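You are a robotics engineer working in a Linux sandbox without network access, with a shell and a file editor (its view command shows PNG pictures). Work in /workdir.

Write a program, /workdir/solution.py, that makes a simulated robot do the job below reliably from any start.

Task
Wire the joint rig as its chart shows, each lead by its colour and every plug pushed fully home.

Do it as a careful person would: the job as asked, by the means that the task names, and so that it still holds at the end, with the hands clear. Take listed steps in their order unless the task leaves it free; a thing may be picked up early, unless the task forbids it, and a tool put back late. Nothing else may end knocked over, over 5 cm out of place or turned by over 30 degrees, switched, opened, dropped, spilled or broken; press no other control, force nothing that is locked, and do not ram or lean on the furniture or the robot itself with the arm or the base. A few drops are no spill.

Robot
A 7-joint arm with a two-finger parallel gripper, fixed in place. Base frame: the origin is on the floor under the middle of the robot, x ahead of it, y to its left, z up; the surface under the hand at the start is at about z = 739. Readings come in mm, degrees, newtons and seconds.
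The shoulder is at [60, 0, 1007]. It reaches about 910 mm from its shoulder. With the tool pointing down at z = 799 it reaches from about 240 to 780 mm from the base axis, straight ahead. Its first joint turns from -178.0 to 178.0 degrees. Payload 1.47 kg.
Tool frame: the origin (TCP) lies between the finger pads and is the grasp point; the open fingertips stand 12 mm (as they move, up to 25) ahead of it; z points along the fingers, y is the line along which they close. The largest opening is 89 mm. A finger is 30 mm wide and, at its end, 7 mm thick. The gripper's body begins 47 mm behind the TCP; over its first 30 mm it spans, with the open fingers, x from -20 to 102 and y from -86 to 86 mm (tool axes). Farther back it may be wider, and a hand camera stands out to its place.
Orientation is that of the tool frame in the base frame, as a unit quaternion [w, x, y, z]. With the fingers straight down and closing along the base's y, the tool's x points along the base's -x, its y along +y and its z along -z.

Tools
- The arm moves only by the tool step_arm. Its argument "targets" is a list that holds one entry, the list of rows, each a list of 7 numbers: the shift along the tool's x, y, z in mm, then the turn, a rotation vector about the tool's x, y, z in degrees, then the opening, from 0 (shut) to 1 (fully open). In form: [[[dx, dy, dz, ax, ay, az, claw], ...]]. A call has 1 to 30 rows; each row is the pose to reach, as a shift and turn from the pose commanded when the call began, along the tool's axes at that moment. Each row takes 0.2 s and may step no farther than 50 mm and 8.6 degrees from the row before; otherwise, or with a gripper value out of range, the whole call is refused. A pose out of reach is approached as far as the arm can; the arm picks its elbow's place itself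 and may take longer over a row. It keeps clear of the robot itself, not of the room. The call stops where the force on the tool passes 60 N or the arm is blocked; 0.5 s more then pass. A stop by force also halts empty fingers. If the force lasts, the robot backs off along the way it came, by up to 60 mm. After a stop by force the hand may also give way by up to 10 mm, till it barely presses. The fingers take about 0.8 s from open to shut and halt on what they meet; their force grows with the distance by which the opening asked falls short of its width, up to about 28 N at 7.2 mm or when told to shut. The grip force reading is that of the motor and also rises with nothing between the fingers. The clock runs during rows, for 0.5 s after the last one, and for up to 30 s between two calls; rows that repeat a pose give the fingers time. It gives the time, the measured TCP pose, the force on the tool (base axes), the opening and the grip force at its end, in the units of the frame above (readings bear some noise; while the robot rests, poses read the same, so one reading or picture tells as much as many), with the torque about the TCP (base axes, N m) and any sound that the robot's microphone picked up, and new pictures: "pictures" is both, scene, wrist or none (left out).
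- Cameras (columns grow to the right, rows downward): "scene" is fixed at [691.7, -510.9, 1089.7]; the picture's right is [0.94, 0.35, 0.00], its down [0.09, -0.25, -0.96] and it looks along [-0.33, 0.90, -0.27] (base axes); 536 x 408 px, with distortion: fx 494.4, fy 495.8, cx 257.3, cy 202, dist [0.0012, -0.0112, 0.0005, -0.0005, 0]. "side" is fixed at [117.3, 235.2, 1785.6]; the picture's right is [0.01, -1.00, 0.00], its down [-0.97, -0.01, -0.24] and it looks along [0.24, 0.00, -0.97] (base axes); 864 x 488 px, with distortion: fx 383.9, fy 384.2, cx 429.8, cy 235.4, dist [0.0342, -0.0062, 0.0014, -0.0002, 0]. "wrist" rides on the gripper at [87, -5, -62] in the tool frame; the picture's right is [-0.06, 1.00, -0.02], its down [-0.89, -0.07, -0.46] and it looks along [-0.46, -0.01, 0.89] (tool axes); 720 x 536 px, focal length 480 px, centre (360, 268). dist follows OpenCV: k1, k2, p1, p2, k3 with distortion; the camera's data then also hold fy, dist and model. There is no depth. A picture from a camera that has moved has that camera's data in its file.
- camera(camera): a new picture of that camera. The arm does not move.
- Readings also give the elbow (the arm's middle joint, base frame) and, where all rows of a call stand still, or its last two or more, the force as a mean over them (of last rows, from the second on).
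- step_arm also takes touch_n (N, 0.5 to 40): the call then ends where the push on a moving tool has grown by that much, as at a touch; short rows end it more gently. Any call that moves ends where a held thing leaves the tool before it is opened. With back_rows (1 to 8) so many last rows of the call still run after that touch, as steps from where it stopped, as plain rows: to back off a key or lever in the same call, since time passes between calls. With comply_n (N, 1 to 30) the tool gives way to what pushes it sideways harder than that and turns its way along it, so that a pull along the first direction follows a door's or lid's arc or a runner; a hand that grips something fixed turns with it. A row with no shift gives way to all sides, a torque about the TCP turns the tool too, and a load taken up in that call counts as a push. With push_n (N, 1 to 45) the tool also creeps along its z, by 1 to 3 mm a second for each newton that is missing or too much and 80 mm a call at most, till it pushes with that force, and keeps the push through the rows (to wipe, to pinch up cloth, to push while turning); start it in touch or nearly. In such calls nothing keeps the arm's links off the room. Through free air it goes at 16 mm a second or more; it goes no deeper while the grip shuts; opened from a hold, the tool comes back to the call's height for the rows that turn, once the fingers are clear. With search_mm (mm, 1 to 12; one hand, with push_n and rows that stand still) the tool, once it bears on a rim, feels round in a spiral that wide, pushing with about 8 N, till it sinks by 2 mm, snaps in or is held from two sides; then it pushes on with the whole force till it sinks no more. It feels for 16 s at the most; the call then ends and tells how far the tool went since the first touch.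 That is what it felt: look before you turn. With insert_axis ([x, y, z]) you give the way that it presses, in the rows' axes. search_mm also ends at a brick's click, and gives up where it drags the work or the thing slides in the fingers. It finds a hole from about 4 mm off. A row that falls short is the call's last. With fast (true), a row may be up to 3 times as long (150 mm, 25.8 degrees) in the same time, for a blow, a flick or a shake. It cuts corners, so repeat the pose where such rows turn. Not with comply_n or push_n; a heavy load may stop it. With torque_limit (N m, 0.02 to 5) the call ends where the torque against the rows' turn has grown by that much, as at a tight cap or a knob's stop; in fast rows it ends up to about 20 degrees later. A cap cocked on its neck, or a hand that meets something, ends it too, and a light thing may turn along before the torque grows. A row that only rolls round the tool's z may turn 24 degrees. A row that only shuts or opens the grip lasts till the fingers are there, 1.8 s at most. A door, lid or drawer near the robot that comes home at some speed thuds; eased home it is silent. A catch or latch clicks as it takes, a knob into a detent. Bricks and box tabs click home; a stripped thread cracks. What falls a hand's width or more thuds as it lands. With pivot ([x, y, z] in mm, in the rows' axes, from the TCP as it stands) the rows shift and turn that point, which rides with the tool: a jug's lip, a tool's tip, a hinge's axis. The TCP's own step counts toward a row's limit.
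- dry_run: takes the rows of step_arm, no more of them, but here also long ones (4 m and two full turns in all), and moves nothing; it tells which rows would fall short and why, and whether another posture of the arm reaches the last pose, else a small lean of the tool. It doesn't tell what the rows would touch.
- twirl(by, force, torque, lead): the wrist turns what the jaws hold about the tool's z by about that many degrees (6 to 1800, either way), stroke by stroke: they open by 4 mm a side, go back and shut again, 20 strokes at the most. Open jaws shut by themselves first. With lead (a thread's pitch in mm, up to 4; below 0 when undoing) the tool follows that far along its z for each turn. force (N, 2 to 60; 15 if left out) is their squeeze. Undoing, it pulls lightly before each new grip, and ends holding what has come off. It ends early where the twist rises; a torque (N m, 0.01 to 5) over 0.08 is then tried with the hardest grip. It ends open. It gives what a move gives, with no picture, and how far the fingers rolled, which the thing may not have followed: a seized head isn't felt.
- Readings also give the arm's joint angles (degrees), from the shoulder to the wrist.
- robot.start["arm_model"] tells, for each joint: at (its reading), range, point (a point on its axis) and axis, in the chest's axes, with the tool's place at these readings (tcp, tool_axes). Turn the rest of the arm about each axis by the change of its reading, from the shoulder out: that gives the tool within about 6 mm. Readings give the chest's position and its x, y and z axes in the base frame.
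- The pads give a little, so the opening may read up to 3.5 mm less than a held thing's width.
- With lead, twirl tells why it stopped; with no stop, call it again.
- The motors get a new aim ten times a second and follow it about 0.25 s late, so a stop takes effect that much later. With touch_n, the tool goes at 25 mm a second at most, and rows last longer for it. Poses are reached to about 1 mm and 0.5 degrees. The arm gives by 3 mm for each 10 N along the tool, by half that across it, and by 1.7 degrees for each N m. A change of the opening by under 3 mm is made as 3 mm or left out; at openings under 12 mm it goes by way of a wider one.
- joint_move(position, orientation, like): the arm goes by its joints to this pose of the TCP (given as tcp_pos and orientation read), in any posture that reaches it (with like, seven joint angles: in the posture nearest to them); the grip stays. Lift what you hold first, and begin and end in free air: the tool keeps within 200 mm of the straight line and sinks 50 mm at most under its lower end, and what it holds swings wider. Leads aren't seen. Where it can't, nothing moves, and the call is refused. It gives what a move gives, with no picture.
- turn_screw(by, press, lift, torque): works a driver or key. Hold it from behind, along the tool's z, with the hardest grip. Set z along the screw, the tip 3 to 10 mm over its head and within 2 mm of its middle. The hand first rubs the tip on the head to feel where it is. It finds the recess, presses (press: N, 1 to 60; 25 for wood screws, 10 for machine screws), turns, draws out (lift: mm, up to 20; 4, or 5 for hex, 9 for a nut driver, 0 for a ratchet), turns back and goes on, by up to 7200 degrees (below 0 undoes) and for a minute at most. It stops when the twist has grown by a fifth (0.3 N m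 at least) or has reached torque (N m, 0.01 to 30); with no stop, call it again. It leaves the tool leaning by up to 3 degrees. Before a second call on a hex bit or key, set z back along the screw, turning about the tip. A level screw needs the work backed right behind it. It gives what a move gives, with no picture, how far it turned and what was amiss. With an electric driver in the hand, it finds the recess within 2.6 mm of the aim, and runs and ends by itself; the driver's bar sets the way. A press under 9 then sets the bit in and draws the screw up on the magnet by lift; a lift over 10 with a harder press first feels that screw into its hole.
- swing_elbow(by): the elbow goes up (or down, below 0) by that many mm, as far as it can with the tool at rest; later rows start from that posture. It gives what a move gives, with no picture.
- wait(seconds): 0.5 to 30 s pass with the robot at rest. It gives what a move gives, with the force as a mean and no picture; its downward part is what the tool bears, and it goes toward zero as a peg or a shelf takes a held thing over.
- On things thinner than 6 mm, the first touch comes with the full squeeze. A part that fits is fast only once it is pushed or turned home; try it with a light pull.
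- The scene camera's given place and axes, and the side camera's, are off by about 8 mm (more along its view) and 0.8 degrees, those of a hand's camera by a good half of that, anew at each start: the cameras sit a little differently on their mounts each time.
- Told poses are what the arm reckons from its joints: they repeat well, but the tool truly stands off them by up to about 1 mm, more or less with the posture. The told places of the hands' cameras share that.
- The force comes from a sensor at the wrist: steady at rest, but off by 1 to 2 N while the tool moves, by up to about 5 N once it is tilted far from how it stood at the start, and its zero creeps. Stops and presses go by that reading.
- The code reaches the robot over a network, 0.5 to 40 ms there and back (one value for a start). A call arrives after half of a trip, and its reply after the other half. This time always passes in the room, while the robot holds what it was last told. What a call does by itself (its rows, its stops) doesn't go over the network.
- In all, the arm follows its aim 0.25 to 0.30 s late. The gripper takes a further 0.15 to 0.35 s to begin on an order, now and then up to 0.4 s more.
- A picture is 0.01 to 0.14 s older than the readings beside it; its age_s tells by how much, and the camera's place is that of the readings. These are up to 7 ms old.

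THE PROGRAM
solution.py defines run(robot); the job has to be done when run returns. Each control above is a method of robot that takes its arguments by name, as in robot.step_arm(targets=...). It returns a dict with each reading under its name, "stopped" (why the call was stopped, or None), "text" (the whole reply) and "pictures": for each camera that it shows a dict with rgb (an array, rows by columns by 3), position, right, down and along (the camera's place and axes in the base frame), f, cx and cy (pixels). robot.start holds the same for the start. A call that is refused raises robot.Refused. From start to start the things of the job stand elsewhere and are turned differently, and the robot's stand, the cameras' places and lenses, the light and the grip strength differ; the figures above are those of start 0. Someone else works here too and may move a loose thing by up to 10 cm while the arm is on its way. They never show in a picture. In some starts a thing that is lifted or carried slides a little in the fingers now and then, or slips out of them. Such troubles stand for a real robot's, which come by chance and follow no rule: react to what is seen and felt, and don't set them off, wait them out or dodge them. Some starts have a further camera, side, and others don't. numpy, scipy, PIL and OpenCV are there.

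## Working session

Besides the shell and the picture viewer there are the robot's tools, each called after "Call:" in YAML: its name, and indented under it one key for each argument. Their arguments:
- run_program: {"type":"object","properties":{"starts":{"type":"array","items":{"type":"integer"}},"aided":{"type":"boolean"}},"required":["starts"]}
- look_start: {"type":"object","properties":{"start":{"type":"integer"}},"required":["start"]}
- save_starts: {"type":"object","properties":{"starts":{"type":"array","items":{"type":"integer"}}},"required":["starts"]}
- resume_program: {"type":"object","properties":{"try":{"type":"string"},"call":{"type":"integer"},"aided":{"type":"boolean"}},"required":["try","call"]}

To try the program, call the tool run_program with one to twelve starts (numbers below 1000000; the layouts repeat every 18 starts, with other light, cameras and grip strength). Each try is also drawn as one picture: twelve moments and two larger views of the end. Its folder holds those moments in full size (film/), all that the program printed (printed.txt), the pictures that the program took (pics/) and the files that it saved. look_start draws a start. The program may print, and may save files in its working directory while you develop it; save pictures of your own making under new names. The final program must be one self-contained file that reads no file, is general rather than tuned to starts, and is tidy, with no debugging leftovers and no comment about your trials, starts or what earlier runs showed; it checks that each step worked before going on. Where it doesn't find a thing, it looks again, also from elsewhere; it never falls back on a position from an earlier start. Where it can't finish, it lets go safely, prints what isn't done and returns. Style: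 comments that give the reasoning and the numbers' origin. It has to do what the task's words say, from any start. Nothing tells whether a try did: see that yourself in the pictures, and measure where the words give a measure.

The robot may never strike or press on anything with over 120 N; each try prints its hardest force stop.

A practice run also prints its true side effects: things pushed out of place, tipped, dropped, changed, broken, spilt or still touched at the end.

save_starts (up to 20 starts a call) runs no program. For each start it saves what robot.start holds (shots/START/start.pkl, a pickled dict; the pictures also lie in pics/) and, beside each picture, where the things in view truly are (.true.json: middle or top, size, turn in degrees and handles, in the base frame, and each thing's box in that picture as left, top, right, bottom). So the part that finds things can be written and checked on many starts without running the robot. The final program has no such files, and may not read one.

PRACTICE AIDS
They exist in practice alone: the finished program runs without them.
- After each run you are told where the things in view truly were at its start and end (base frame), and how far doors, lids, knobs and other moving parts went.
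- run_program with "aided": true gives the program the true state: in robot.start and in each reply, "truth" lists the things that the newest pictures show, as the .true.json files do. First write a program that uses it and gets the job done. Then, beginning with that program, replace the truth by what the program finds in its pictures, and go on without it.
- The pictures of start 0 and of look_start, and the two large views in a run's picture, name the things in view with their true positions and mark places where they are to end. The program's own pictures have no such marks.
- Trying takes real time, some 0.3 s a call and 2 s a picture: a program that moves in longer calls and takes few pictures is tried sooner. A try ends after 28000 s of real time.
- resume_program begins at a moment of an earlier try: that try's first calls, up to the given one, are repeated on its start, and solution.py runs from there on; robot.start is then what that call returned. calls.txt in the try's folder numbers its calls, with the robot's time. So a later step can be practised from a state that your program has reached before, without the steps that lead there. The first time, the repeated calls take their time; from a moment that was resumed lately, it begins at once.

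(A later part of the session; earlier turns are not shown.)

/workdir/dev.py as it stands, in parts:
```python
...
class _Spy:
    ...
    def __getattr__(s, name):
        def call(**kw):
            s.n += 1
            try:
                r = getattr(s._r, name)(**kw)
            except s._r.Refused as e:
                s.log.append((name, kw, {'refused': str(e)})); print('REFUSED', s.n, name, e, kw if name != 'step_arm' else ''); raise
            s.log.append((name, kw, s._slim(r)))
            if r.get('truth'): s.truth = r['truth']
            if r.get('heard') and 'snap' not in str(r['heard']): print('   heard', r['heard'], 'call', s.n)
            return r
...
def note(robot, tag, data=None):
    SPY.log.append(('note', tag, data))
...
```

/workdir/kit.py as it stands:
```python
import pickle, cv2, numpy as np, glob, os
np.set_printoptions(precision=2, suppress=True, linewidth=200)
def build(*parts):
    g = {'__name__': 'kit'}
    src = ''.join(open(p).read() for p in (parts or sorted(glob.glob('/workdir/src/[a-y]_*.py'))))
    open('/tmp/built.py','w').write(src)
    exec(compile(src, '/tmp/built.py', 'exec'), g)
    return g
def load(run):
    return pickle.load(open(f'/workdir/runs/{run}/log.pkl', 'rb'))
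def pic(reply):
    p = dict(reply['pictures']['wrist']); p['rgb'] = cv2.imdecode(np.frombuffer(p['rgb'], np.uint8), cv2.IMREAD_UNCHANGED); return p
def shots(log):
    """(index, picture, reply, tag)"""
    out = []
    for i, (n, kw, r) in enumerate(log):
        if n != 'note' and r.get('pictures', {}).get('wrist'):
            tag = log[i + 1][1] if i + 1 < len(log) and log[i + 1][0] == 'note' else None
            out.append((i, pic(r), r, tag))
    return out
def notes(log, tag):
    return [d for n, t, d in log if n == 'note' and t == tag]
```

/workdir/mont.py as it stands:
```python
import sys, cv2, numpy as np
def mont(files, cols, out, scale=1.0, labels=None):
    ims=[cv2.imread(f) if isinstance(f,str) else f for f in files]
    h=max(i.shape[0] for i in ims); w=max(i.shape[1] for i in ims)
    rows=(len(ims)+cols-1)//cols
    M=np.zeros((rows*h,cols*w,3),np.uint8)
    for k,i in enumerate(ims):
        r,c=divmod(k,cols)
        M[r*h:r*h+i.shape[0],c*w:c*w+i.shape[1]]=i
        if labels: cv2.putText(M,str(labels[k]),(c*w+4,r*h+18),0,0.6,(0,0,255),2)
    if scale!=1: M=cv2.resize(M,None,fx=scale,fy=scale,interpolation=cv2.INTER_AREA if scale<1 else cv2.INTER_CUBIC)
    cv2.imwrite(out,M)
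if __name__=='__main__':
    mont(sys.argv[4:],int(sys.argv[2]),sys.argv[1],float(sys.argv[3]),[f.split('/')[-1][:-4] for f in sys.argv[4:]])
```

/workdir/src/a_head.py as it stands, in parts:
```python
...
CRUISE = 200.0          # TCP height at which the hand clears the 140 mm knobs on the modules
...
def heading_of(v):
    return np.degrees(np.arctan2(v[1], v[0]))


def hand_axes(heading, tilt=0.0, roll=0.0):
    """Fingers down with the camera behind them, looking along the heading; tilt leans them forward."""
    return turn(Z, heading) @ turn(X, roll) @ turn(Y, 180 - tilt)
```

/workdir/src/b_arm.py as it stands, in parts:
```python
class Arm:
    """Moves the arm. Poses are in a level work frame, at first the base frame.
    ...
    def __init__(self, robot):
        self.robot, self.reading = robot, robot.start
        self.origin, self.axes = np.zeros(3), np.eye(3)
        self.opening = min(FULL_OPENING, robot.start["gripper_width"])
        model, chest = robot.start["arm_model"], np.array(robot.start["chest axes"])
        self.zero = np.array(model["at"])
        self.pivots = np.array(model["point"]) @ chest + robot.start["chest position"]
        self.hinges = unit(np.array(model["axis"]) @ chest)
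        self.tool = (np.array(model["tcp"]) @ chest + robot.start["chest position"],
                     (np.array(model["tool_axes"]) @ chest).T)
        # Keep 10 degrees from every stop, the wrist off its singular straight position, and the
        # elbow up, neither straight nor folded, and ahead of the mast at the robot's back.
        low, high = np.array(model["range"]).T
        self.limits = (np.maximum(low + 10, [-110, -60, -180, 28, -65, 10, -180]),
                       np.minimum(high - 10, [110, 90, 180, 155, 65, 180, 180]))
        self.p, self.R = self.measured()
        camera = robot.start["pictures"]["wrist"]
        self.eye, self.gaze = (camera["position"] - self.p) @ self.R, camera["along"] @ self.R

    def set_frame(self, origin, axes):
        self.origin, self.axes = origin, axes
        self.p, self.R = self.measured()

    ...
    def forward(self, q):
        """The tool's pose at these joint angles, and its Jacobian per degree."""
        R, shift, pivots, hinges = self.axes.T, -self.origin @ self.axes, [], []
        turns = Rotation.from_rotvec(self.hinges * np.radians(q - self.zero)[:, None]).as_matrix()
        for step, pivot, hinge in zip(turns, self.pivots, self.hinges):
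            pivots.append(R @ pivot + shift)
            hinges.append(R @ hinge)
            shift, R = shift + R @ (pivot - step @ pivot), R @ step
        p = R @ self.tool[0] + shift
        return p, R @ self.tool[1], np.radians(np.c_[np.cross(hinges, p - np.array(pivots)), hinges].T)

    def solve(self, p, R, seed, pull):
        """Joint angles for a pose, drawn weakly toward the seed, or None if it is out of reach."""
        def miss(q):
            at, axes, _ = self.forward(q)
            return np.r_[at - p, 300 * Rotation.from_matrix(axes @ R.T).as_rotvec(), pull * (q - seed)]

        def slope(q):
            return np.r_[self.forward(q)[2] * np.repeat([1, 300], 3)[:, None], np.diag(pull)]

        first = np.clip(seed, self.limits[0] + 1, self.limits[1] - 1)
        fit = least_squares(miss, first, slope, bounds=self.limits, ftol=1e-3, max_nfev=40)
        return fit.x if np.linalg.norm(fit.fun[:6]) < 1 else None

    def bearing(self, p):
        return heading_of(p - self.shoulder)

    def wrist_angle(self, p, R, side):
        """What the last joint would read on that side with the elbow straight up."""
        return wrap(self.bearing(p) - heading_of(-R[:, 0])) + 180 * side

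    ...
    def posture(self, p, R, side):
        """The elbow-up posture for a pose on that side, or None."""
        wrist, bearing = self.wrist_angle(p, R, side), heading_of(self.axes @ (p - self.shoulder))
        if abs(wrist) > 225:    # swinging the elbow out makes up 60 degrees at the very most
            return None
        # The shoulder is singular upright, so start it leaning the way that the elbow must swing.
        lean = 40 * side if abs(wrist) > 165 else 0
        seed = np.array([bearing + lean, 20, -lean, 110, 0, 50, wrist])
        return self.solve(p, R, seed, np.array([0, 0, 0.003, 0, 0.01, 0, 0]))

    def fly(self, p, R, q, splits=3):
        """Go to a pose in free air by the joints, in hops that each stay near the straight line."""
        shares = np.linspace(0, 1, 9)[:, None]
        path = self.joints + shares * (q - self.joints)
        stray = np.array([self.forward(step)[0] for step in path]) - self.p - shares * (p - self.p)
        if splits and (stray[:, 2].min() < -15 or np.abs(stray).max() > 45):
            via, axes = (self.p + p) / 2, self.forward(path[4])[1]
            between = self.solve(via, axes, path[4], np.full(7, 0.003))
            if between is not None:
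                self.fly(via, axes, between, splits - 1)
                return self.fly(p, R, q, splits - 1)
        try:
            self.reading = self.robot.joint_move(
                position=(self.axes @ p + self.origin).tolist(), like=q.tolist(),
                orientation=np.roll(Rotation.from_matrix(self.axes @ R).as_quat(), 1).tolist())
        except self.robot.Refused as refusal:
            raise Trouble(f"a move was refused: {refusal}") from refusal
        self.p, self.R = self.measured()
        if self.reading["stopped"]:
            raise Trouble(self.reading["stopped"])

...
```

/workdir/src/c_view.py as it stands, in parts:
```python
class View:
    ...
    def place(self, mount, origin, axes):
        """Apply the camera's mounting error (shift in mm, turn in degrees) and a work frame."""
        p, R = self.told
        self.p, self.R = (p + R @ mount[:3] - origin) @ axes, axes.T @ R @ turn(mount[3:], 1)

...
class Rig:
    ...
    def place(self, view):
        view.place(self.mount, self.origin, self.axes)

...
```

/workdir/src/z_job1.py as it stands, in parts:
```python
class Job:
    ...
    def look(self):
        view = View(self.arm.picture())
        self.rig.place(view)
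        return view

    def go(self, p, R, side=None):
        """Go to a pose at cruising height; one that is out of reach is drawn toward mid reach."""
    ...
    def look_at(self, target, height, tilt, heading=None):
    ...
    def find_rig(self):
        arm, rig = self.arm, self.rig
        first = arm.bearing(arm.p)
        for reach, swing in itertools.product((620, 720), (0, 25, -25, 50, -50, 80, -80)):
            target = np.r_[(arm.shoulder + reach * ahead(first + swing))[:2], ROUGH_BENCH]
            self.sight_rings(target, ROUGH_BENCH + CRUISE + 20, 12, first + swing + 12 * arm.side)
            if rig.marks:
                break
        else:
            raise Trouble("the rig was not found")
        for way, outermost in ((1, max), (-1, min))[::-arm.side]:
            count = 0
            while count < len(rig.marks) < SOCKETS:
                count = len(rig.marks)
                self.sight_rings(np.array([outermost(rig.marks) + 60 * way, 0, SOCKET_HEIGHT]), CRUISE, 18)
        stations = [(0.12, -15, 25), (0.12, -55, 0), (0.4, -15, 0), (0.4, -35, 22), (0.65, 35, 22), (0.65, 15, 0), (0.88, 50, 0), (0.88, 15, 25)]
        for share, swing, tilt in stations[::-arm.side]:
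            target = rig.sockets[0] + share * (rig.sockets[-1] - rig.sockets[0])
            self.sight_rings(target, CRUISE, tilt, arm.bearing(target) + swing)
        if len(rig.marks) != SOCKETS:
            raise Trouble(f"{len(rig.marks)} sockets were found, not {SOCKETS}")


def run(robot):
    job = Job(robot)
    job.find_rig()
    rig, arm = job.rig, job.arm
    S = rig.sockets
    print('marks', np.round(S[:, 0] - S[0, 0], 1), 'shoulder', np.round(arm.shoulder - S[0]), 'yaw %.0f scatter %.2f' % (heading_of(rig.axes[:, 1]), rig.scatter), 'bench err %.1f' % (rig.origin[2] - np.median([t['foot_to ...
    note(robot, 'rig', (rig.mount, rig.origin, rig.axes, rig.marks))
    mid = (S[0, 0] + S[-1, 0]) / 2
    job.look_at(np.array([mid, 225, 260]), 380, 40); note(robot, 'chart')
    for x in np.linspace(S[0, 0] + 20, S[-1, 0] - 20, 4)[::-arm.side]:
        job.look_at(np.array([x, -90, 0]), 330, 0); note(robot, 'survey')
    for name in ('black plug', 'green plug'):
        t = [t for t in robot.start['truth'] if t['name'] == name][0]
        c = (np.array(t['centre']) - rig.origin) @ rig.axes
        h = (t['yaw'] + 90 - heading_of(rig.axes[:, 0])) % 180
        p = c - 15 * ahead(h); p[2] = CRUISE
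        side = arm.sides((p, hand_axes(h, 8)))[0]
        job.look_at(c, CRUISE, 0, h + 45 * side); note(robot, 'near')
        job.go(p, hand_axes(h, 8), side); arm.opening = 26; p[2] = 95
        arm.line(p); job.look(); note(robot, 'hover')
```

View /workdir/v/a.png

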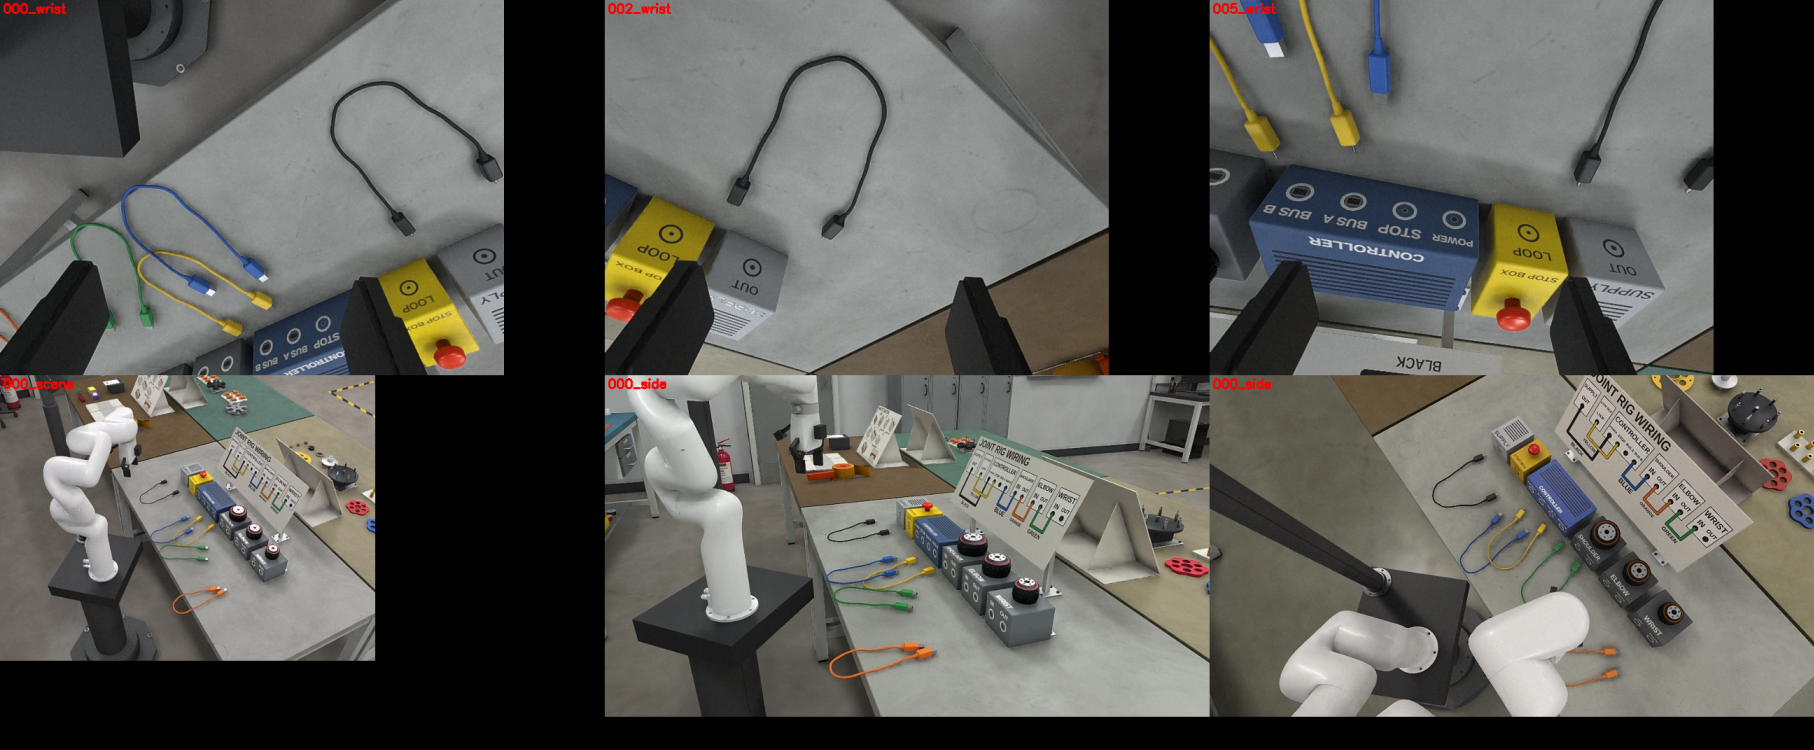

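```bash
cd /workdir && sed -i 's/(0, 25, -25, 50, -50, 80, -80)/(0, -25, 25, -50, 50, -80, 80)/' src/z_job1.py && cat >> src/z_job1.py <<'EOF'
    if heading_of(rig.axes[:, 1]) < 40 or robot.start['tcp_pos'][0] > 100: return
    rng = np.random.default_rng(1)
    for side in (-1, 1):
        for k in range(30):
            p = np.array([S[0, 0] + rng.uniform(-120, 500), rng.uniform(-260, -60), CRUISE]); h = arm.bearing(p) + side * rng.uniform(-40, 50)
            R = hand_axes(h, 8); q = arm.posture(p, R, side)
            res = 'none'
            if q is not None:
                try:
                    job.go(p, R, side); res = 'ok'
                except Trouble: res = 'REFUSED'
            note(robot, 'probe', (side, np.round(rig.axes @ p + rig.origin), round(arm.wrist_angle(p, R, side)), q, res, arm.joints))
EOF
sed -i "s/print('REFUSED', s.n, name, e, kw if name != 'step_arm' else '')/print('REFUSED', s.n, name, e)/" dev.py
cat src/a_head.py src/b_arm.py src/c_view.py src/z_job1.py dev.py > solution.py && python3 -c "import solution"
```

```text
(no output)
```

Call:
run_program:
  starts: [8,17]
  aided: true

```text
start 8: the program ran to its end; ended at 211 s after 120 calls; force stops 0; side effects: none; picture: runs/012_start8/film.png
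truly, at the start (base frame, mm): black lead middle [-60.0, 508.0, 745.0]; black plug middle [56.0, 531.0, 749.0], turned -102.0 degrees; black plug middle [59.0, 496.0, 749.0], turned -72.0 degrees; yellow lead middle [146.0, 428.0, 745.0]; yellow plug middle [215.0, 531.0, 749.0], turned -48.0 degrees; yellow plug middle [237.0, 507.0, 749.0], turned -33.0 degrees; blue lead middle [267.0, 306.0, 745.0]; blue plug middle [341.0, 406.0, 749.0], turned -49.0 degrees; blue plug middle [350.0, 388.0, 749.0], turned -31.0 degrees; orange lead middle [391.0, 170.0, 745.0]; orange plug middle [520.0, 203.0, 749.0], turned -94.0 degrees; orange plug middle [505.0, 122.0, 749.0], turned -92.0 degrees; green lead middle [311.0, 185.0, 746.0]; green plug middle [363.0, 305.0, 749.0], turned -37.0 degrees; green plug middle [384.0, 265.0, 749.0], turned -3.0 degrees
truly, at the end (base frame, mm): black lead middle [-60.0, 508.0, 745.0]; black plug middle [56.0, 531.0, 749.0], turned -102.0 degrees; black plug middle [59.0, 496.0, 749.0], turned -72.0 degrees; yellow lead middle [146.0, 428.0, 745.0]; yellow plug middle [215.0, 531.0, 749.0], turned -48.0 degrees; yellow plug middle [237.0, 507.0, 749.0], turned -33.0 degrees; blue lead middle [267.0, 306.0, 745.0]; blue plug middle [341.0, 406.0, 749.0], turned -49.0 degrees; blue plug middle [350.0, 388.0, 749.0], turned -31.0 degrees; orange lead middle [391.0, 170.0, 745.0]; orange plug middle [520.0, 203.0, 749.0], turned -94.0 degrees; orange plug middle [505.0, 122.0, 749.0], turned -92.0 degrees; green lead middle [311.0, 185.0, 746.0]; green plug middle [363.0, 305.0, 749.0], turned -37.0 degrees; green plug middle [384.0, 265.0, 749.0], turned -3.0 degrees
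marks [  0.   99.9 181.9 233.9 285.9 337.9 417.9 471.9 552.8 606.8 687.9 741.8] shoulder [ 429. -564.  225.] yaw 51 scatter 0.37 bench err 0.5
REFUSED 104 joint_move it found no way there; nothing moved
REFUSED 115 joint_move it found no way there; nothing moved
real 119 s, cpu 3 s, calls 120

start 17: the program ran to its end; ended at 76 s after 47 calls; force stops 0; side effects: none; picture: runs/012_start17/film.png
truly, at the start (base frame, mm): black lead middle [114.0, 534.0, 747.0]; black plug middle [147.0, 662.0, 752.0], turned -48.0 degrees; black plug middle [235.0, 586.0, 752.0], turned -45.0 degrees; yellow lead middle [367.0, 284.0, 747.0]; yellow plug middle [396.0, 410.0, 752.0], turned -32.0 degrees; yellow plug middle [467.0, 365.0, 752.0], turned -32.0 degrees; blue lead middle [263.0, 268.0, 749.0]; blue plug middle [330.0, 392.0, 752.0], turned -45.0 degrees; blue plug middle [369.0, 312.0, 752.0], turned -36.0 degrees; orange lead middle [467.0, -74.0, 746.0]; orange plug middle [547.0, 2.0, 752.0], turned -67.0 degrees; orange plug middle [578.0, -7.0, 752.0], turned -44.0 degrees; green lead middle [341.0, 168.0, 747.0]; green plug middle [456.0, 217.0, 752.0], turned -84.0 degrees; green plug middle [467.0, 149.0, 752.0], turned -82.0 degrees
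truly, at the end (base frame, mm): black lead middle [114.0, 534.0, 747.0]; black plug middle [147.0, 662.0, 752.0], turned -48.0 degrees; black plug middle [235.0, 586.0, 752.0], turned -45.0 degrees; yellow lead middle [367.0, 284.0, 747.0]; yellow plug middle [396.0, 410.0, 752.0], turned -32.0 degrees; yellow plug middle [467.0, 365.0, 752.0], turned -32.0 degrees; blue lead middle [263.0, 268.0, 749.0]; blue plug middle [330.0, 392.0, 752.0], turned -45.0 degrees; blue plug middle [369.0, 312.0, 752.0], turned -36.0 degrees; orange lead middle [467.0, -74.0, 746.0]; orange plug middle [547.0, 2.0, 752.0], turned -67.0 degrees; orange plug middle [578.0, -7.0, 752.0], turned -44.0 degrees; green lead middle [341.0, 168.0, 747.0]; green plug middle [456.0, 217.0, 752.0], turned -84.0 degrees; green plug middle [467.0, 149.0, 752.0], turned -82.0 degrees
marks [  0.  100.  181.9 234.  286.  337.9 418.  471.9 552.9 606.8 687.8 741.7] shoulder [ 407. -576.  223.] yaw 39 scatter 0.32 bench err -0.2
real 50 s, cpu 3 s, calls 47
```

```bash
cd /workdir && cat > t4.py <<'EOF'
from kit import *
log = load('012_start8')
np.set_printoptions(precision=0)
for side,p,w,q,res,j in notes(log,'probe'):
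    if res!='ok' or abs(w)>175 or p[0]<0 or abs(q-j).max()>8: print(side,p[:2],w,q,res,'' if q is None else round(abs(q-j).max()))
for n,kw,r in log:
    if n=='joint_move' and 'refused' in r: print(np.array(kw['position']), np.array(kw['like']))
from mont import mont
S=[s for r in ('012_start8','012_start17') for s in shots(load(r)) if s[3]]
mont([s[1]['rgb'][...,::-1] for s in S],5,'v/a.png',0.5)
EOF
python3 t4.py
```

```text
-1 [187. 530.] -207 None none 
-1 [319. 262.] -182 [  83.  -29.  -35.  146.  -21.   52. -165.] ok 1
-1 [-72. 687.] -172 [  92.   44.   17.   61.  -14.   69. -165.] ok 1
-1 [ 78. 575.] -193 [  28.   42.   77.  101.  -45.   66. -165.] ok 1
-1 [ 57. 425.] -184 None none 
-1 [-48. 542.] -152 [ 110.   12.   -8.  108.   -3.   53. -150.] ok 1
-1 [-25. 498.] -133 [ 109.    4.   -8.  117.   -7.   53. -127.] ok 11
-1 [-95. 647.] -179 [  78.   39.   38.   75.  -26.   66. -165.] ok 1
-1 [-70. 656.] -143 [ 107.   37.   -7.   72.   -1.   65. -142.] ok 4
-1 [ -6. 650.] -159 [ 100.   32.   -5.   79.   -1.   61. -158.] ok 4
-1 [-77. 518.] -143 [ 110.    9.   -4.  111.   -5.   53. -138.] ok 3
-1 [347. 384.] -178 [ -44.   12.  100.  125.  -17.   50. -165.] ok 5
-1 [-46. 475.] -162 [ 103.   -0.    0.  124.   -3.   49. -159.] ok 2
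-1 [273. 432.] -195 [ -23.   37.   97.  122.  -42.   61. -165.] ok 1
-1 [306. 231.] -177 [  64.  -33.  -19.  152.  -14.   52. -165.] ok 0
-1 [-84. 675.] -137 [ 108.   43.   -7.   60.   -1.   71. -136.] ok 4
-1 [ 35. 605.] -201 None none 
-1 [-53. 575.] -191 [  44.   41.   74.   98.  -43.   66. -165.] ok 1
1 [178. 340.] 184 [ 31. -33.  38. 147.  24.  54. 165.] ok 0
1 [-144.  618.] 182 None none 
1 [-49. 638.] 186 None none 
1 [253. 401.] 181 None none 
1 [ 54. 532.] 202 None none 
1 [334. 232.] 197 [-20. -46.  54. 145.  40.  63. 165.] REFUSED 35
1 [-112.  591.] 151 [ 99.  24.   7.  91.   1.  58. 150.] ok 1
1 [175. 330.] 186 [ 30. -36.  39. 149.  27.  55. 165.] ok 1
1 [107. 521.] 179 None none 
1 [209. 484.] 155 [ 68.   4.   4. 119.   4.  50. 151.] ok 8
1 [ 53. 509.] 187 None none 
1 [-101.  569.] 194 None none 
1 [217. 391.] 213 None none 
1 [ 84. 424.] 208 None none 
1 [164. 507.] 193 None none 
1 [259. 365.] 207 None none 
1 [338. 269.] 193 [-19. -38.  57. 141.  37.  59. 165.] REFUSED 39
1 [-40. 568.] 199 None none 
1 [ 75. 541.] 186 None none 
1 [ 68. 511.] 218 None none 
1 [181. 541.] 194 None none 
[334. 232. 942.] [-20. -46.  54. 145.  40.  63. 165.]
[338. 269. 942.] [-19. -38.  57. 141.  37.  59. 165.]
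```

View /workdir/v/a.png

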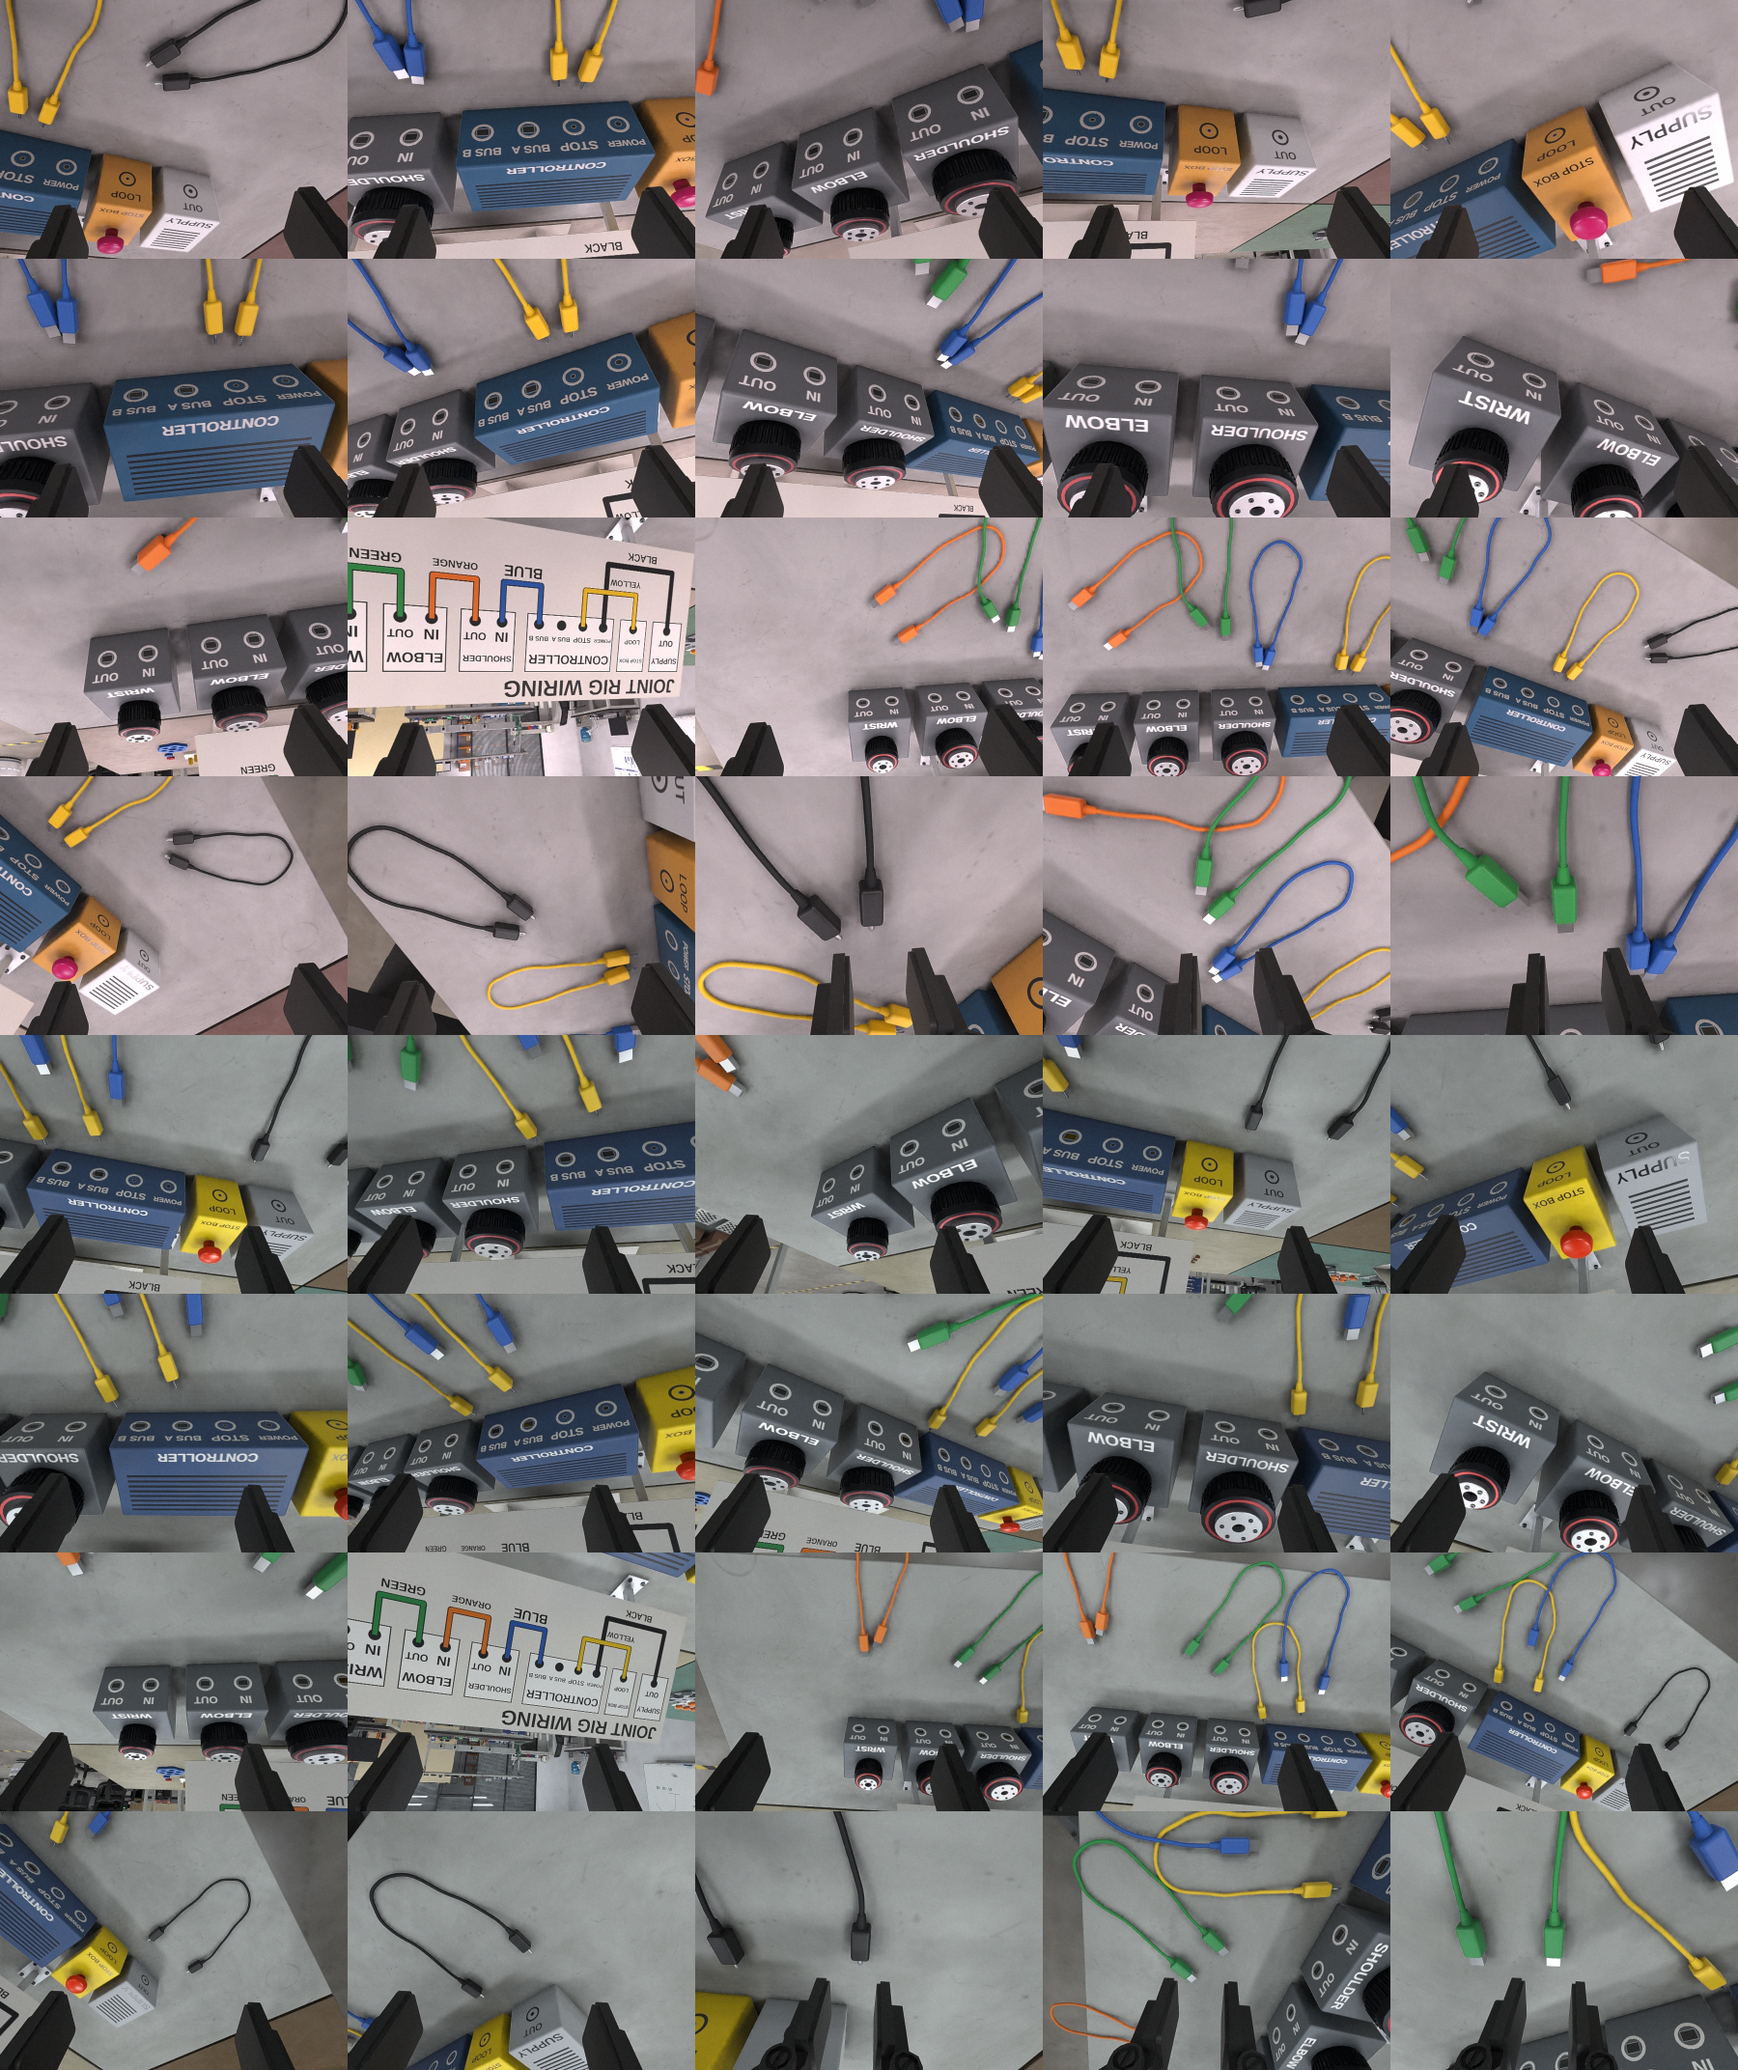

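```bash
cd /workdir && python3 - <<'EOF'
s = open('src/b_arm.py').read()
s = s.replace('''        # Keep 10 degrees from every stop, the wrist off its singular straight position, and the
        # elbow up, neither straight nor folded, and ahead of the mast at the robot's back.
        low, high = np.array(model["range"]).T
        self.limits = (np.maximum(low + 10, [-110, -60, -180, 28, -65, 10, -180]),
                       np.minimum(high - 10, [110, 90, 180, 155, 65, 180, 180]))
''', '''        # Keep 8 degrees from every stop, the elbow up and neither straight nor folded,
        # and the wrist off its singular straight position.
        low, high = np.array(model["range"]).T
        self.limits = (np.maximum(low + 8, [-135, -60, -180, 28, -70, 10, -180]),
                       np.minimum(high - 8, [135, 90, 180, 155, 70, 180, 180]))
''')
s = s.replace('''        """The tool's pose at these joint angles, and its Jacobian per degree."""''', '''        """The tool's pose at these joint angles, its Jacobian per degree, and the elbow's place."""''')
s = s.replace('''        return p, R @ self.tool[1], np.radians(np.c_[np.cross(hinges, p - np.array(pivots)), hinges].T)''',
'''        jacobian = np.radians(np.c_[np.cross(hinges, p - np.array(pivots)), hinges].T)
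        return p, R @ self.tool[1], jacobian, pivots[3]''')
s = s.replace("at, axes, _ = self.forward(q)", "at, axes, _, _ = self.forward(q)")
s = s.replace('''        return fit.x if np.linalg.norm(fit.fun[:6]) < 1 else None''', '''        # The camera mast stands behind the base, so the elbow has to stay over or ahead of it.
        elbow = self.axes @ self.forward(fit.x)[3] + self.origin
        return fit.x if np.linalg.norm(fit.fun[:6]) < 1 and elbow[0] > -40 else None''')
a = s.index("        # The shoulder is singular upright"); b = s.index("    def fly(self")
s = s[:a] + '''        # The shoulder is singular upright, so start it leaning the way that the elbow must swing.
        for lean in (50 * side, 110 * side) if abs(wrist) > 165 else (0,):
            seed = np.array([bearing + lean, 25, -lean, 110, 0, 50, wrist])
            q = self.solve(p, R, seed, np.array([0, 0, 0.003, 0, 0.01, 0, 0]))
            if q is not None:
                return q
        return None

''' + s[b:]
open('src/b_arm.py','w').write(s)
s = open('src/z_job1.py').read()
s = s[:s.index("    if heading_of(rig.axes[:, 1]) < 40")]
s = s.replace('''    job.look_at(np.array([mid, 225, 260]), 380, 40); note(robot, 'chart')
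''', '''    eye = np.array([mid, -230, 420])
    for side in (arm.side, -arm.side):
        R = hand_axes(95 + 20 * side, 35)
        job.go(eye - R @ arm.eye, R); v = job.look(); note(robot, 'chart')
        if np.linalg.norm(v.p - eye) > 15: print('eye off', v.p - eye)
''')
open('src/z_job1.py','w').write(s)
EOF
cat > t5.py <<'EOF'
from kit import *
import time
globals().update(build())
class Rb: pass
for run in ('012_start8','010_start3'):
    log = load(run); rb = Rb(); rb.start = log[0][2]
    arm = Arm(rb); mount, origin, axes, marks = notes(log,'rig')[0]; arm.set_frame(origin, axes); x0=min(marks)
    print(run, 'feasible heading range at pick height per side')
    t=time.time()
    for y in (-50,-130,-220):
        row=[]
        for x in (-80,0,150,300,450,600,750,850):
            p=np.array([x0+x,y,27.]); out=[]
            for side in (-1,1):
                ok=[h for h in range(0,181,10) if arm.posture(p,hand_axes(h,8),side) is not None and arm.posture(p+[0,0,100],hand_axes(h,8),side) is not None]
                out.append('%3d..%3d%s'%(min(ok),max(ok),'*' if len(ok)!=(max(ok)-min(ok))//10+1 else ' ') if ok else '   none  ')
            row.append('/'.join(out))
        print(y,' | '.join(row))
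    print(time.time()-t)
EOF
python3 t5.py; cat src/a_head.py src/b_arm.py src/c_view.py src/z_job1.py dev.py > solution.py
```

```text
012_start8 feasible heading range at pick height per side
-50  60..140 /140..180  |   0..140 /130..180  |   0..140 /110..180  |   0..130 / 90..180  |   0..110 / 60..180  |   0.. 90 / 50..180  |   0.. 80 / 40..180  |   0.. 60 / 40..180 
-130   0..150 /140..180  |   0..150 /140..180  |   0..150 /130..180  |   0..130 /120..180  |   0..110 /100..180  |   0.. 90 / 40..180  |   0.. 80 / 30..180  |   0.. 60 / 30..180 
-220   0..160*/150..180* |   0..160 /150..180  |   0..160 /140..180  |   0..140 /130..180  |   0..110 /140..180  |   0.. 90 / 40..180  |   0.. 70 / 20..180  |   0.. 60 / 20..180 
9.337801456451416
010_start3 feasible heading range at pick height per side
-50    none  /   none   |    none  /   none   |   0..130 /110..180  |   0..120 / 90..180  |   0..110 / 70..180  |   0..100 / 60..180  |   0.. 80 / 50..180  |   0.. 70 / 50..170 
-130 120..130 /140..150  |  10..140 /130..180  |   0..140 /110..180  |   0..130 /100..180  |   0..120 / 70..180  |   0..100 / 50..180  |   0.. 80 / 40..180  |   0.. 70 / 40..180 
-220  20..150 /150..180  |   0..150 /140..180  |   0..150 /130..180  |   0..140 /130..180  |   0..120 /100..180  |   0..100 / 50..180  |   0.. 80 / 30..180  |   0.. 70 / 30..180 
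8.519300937652588
```

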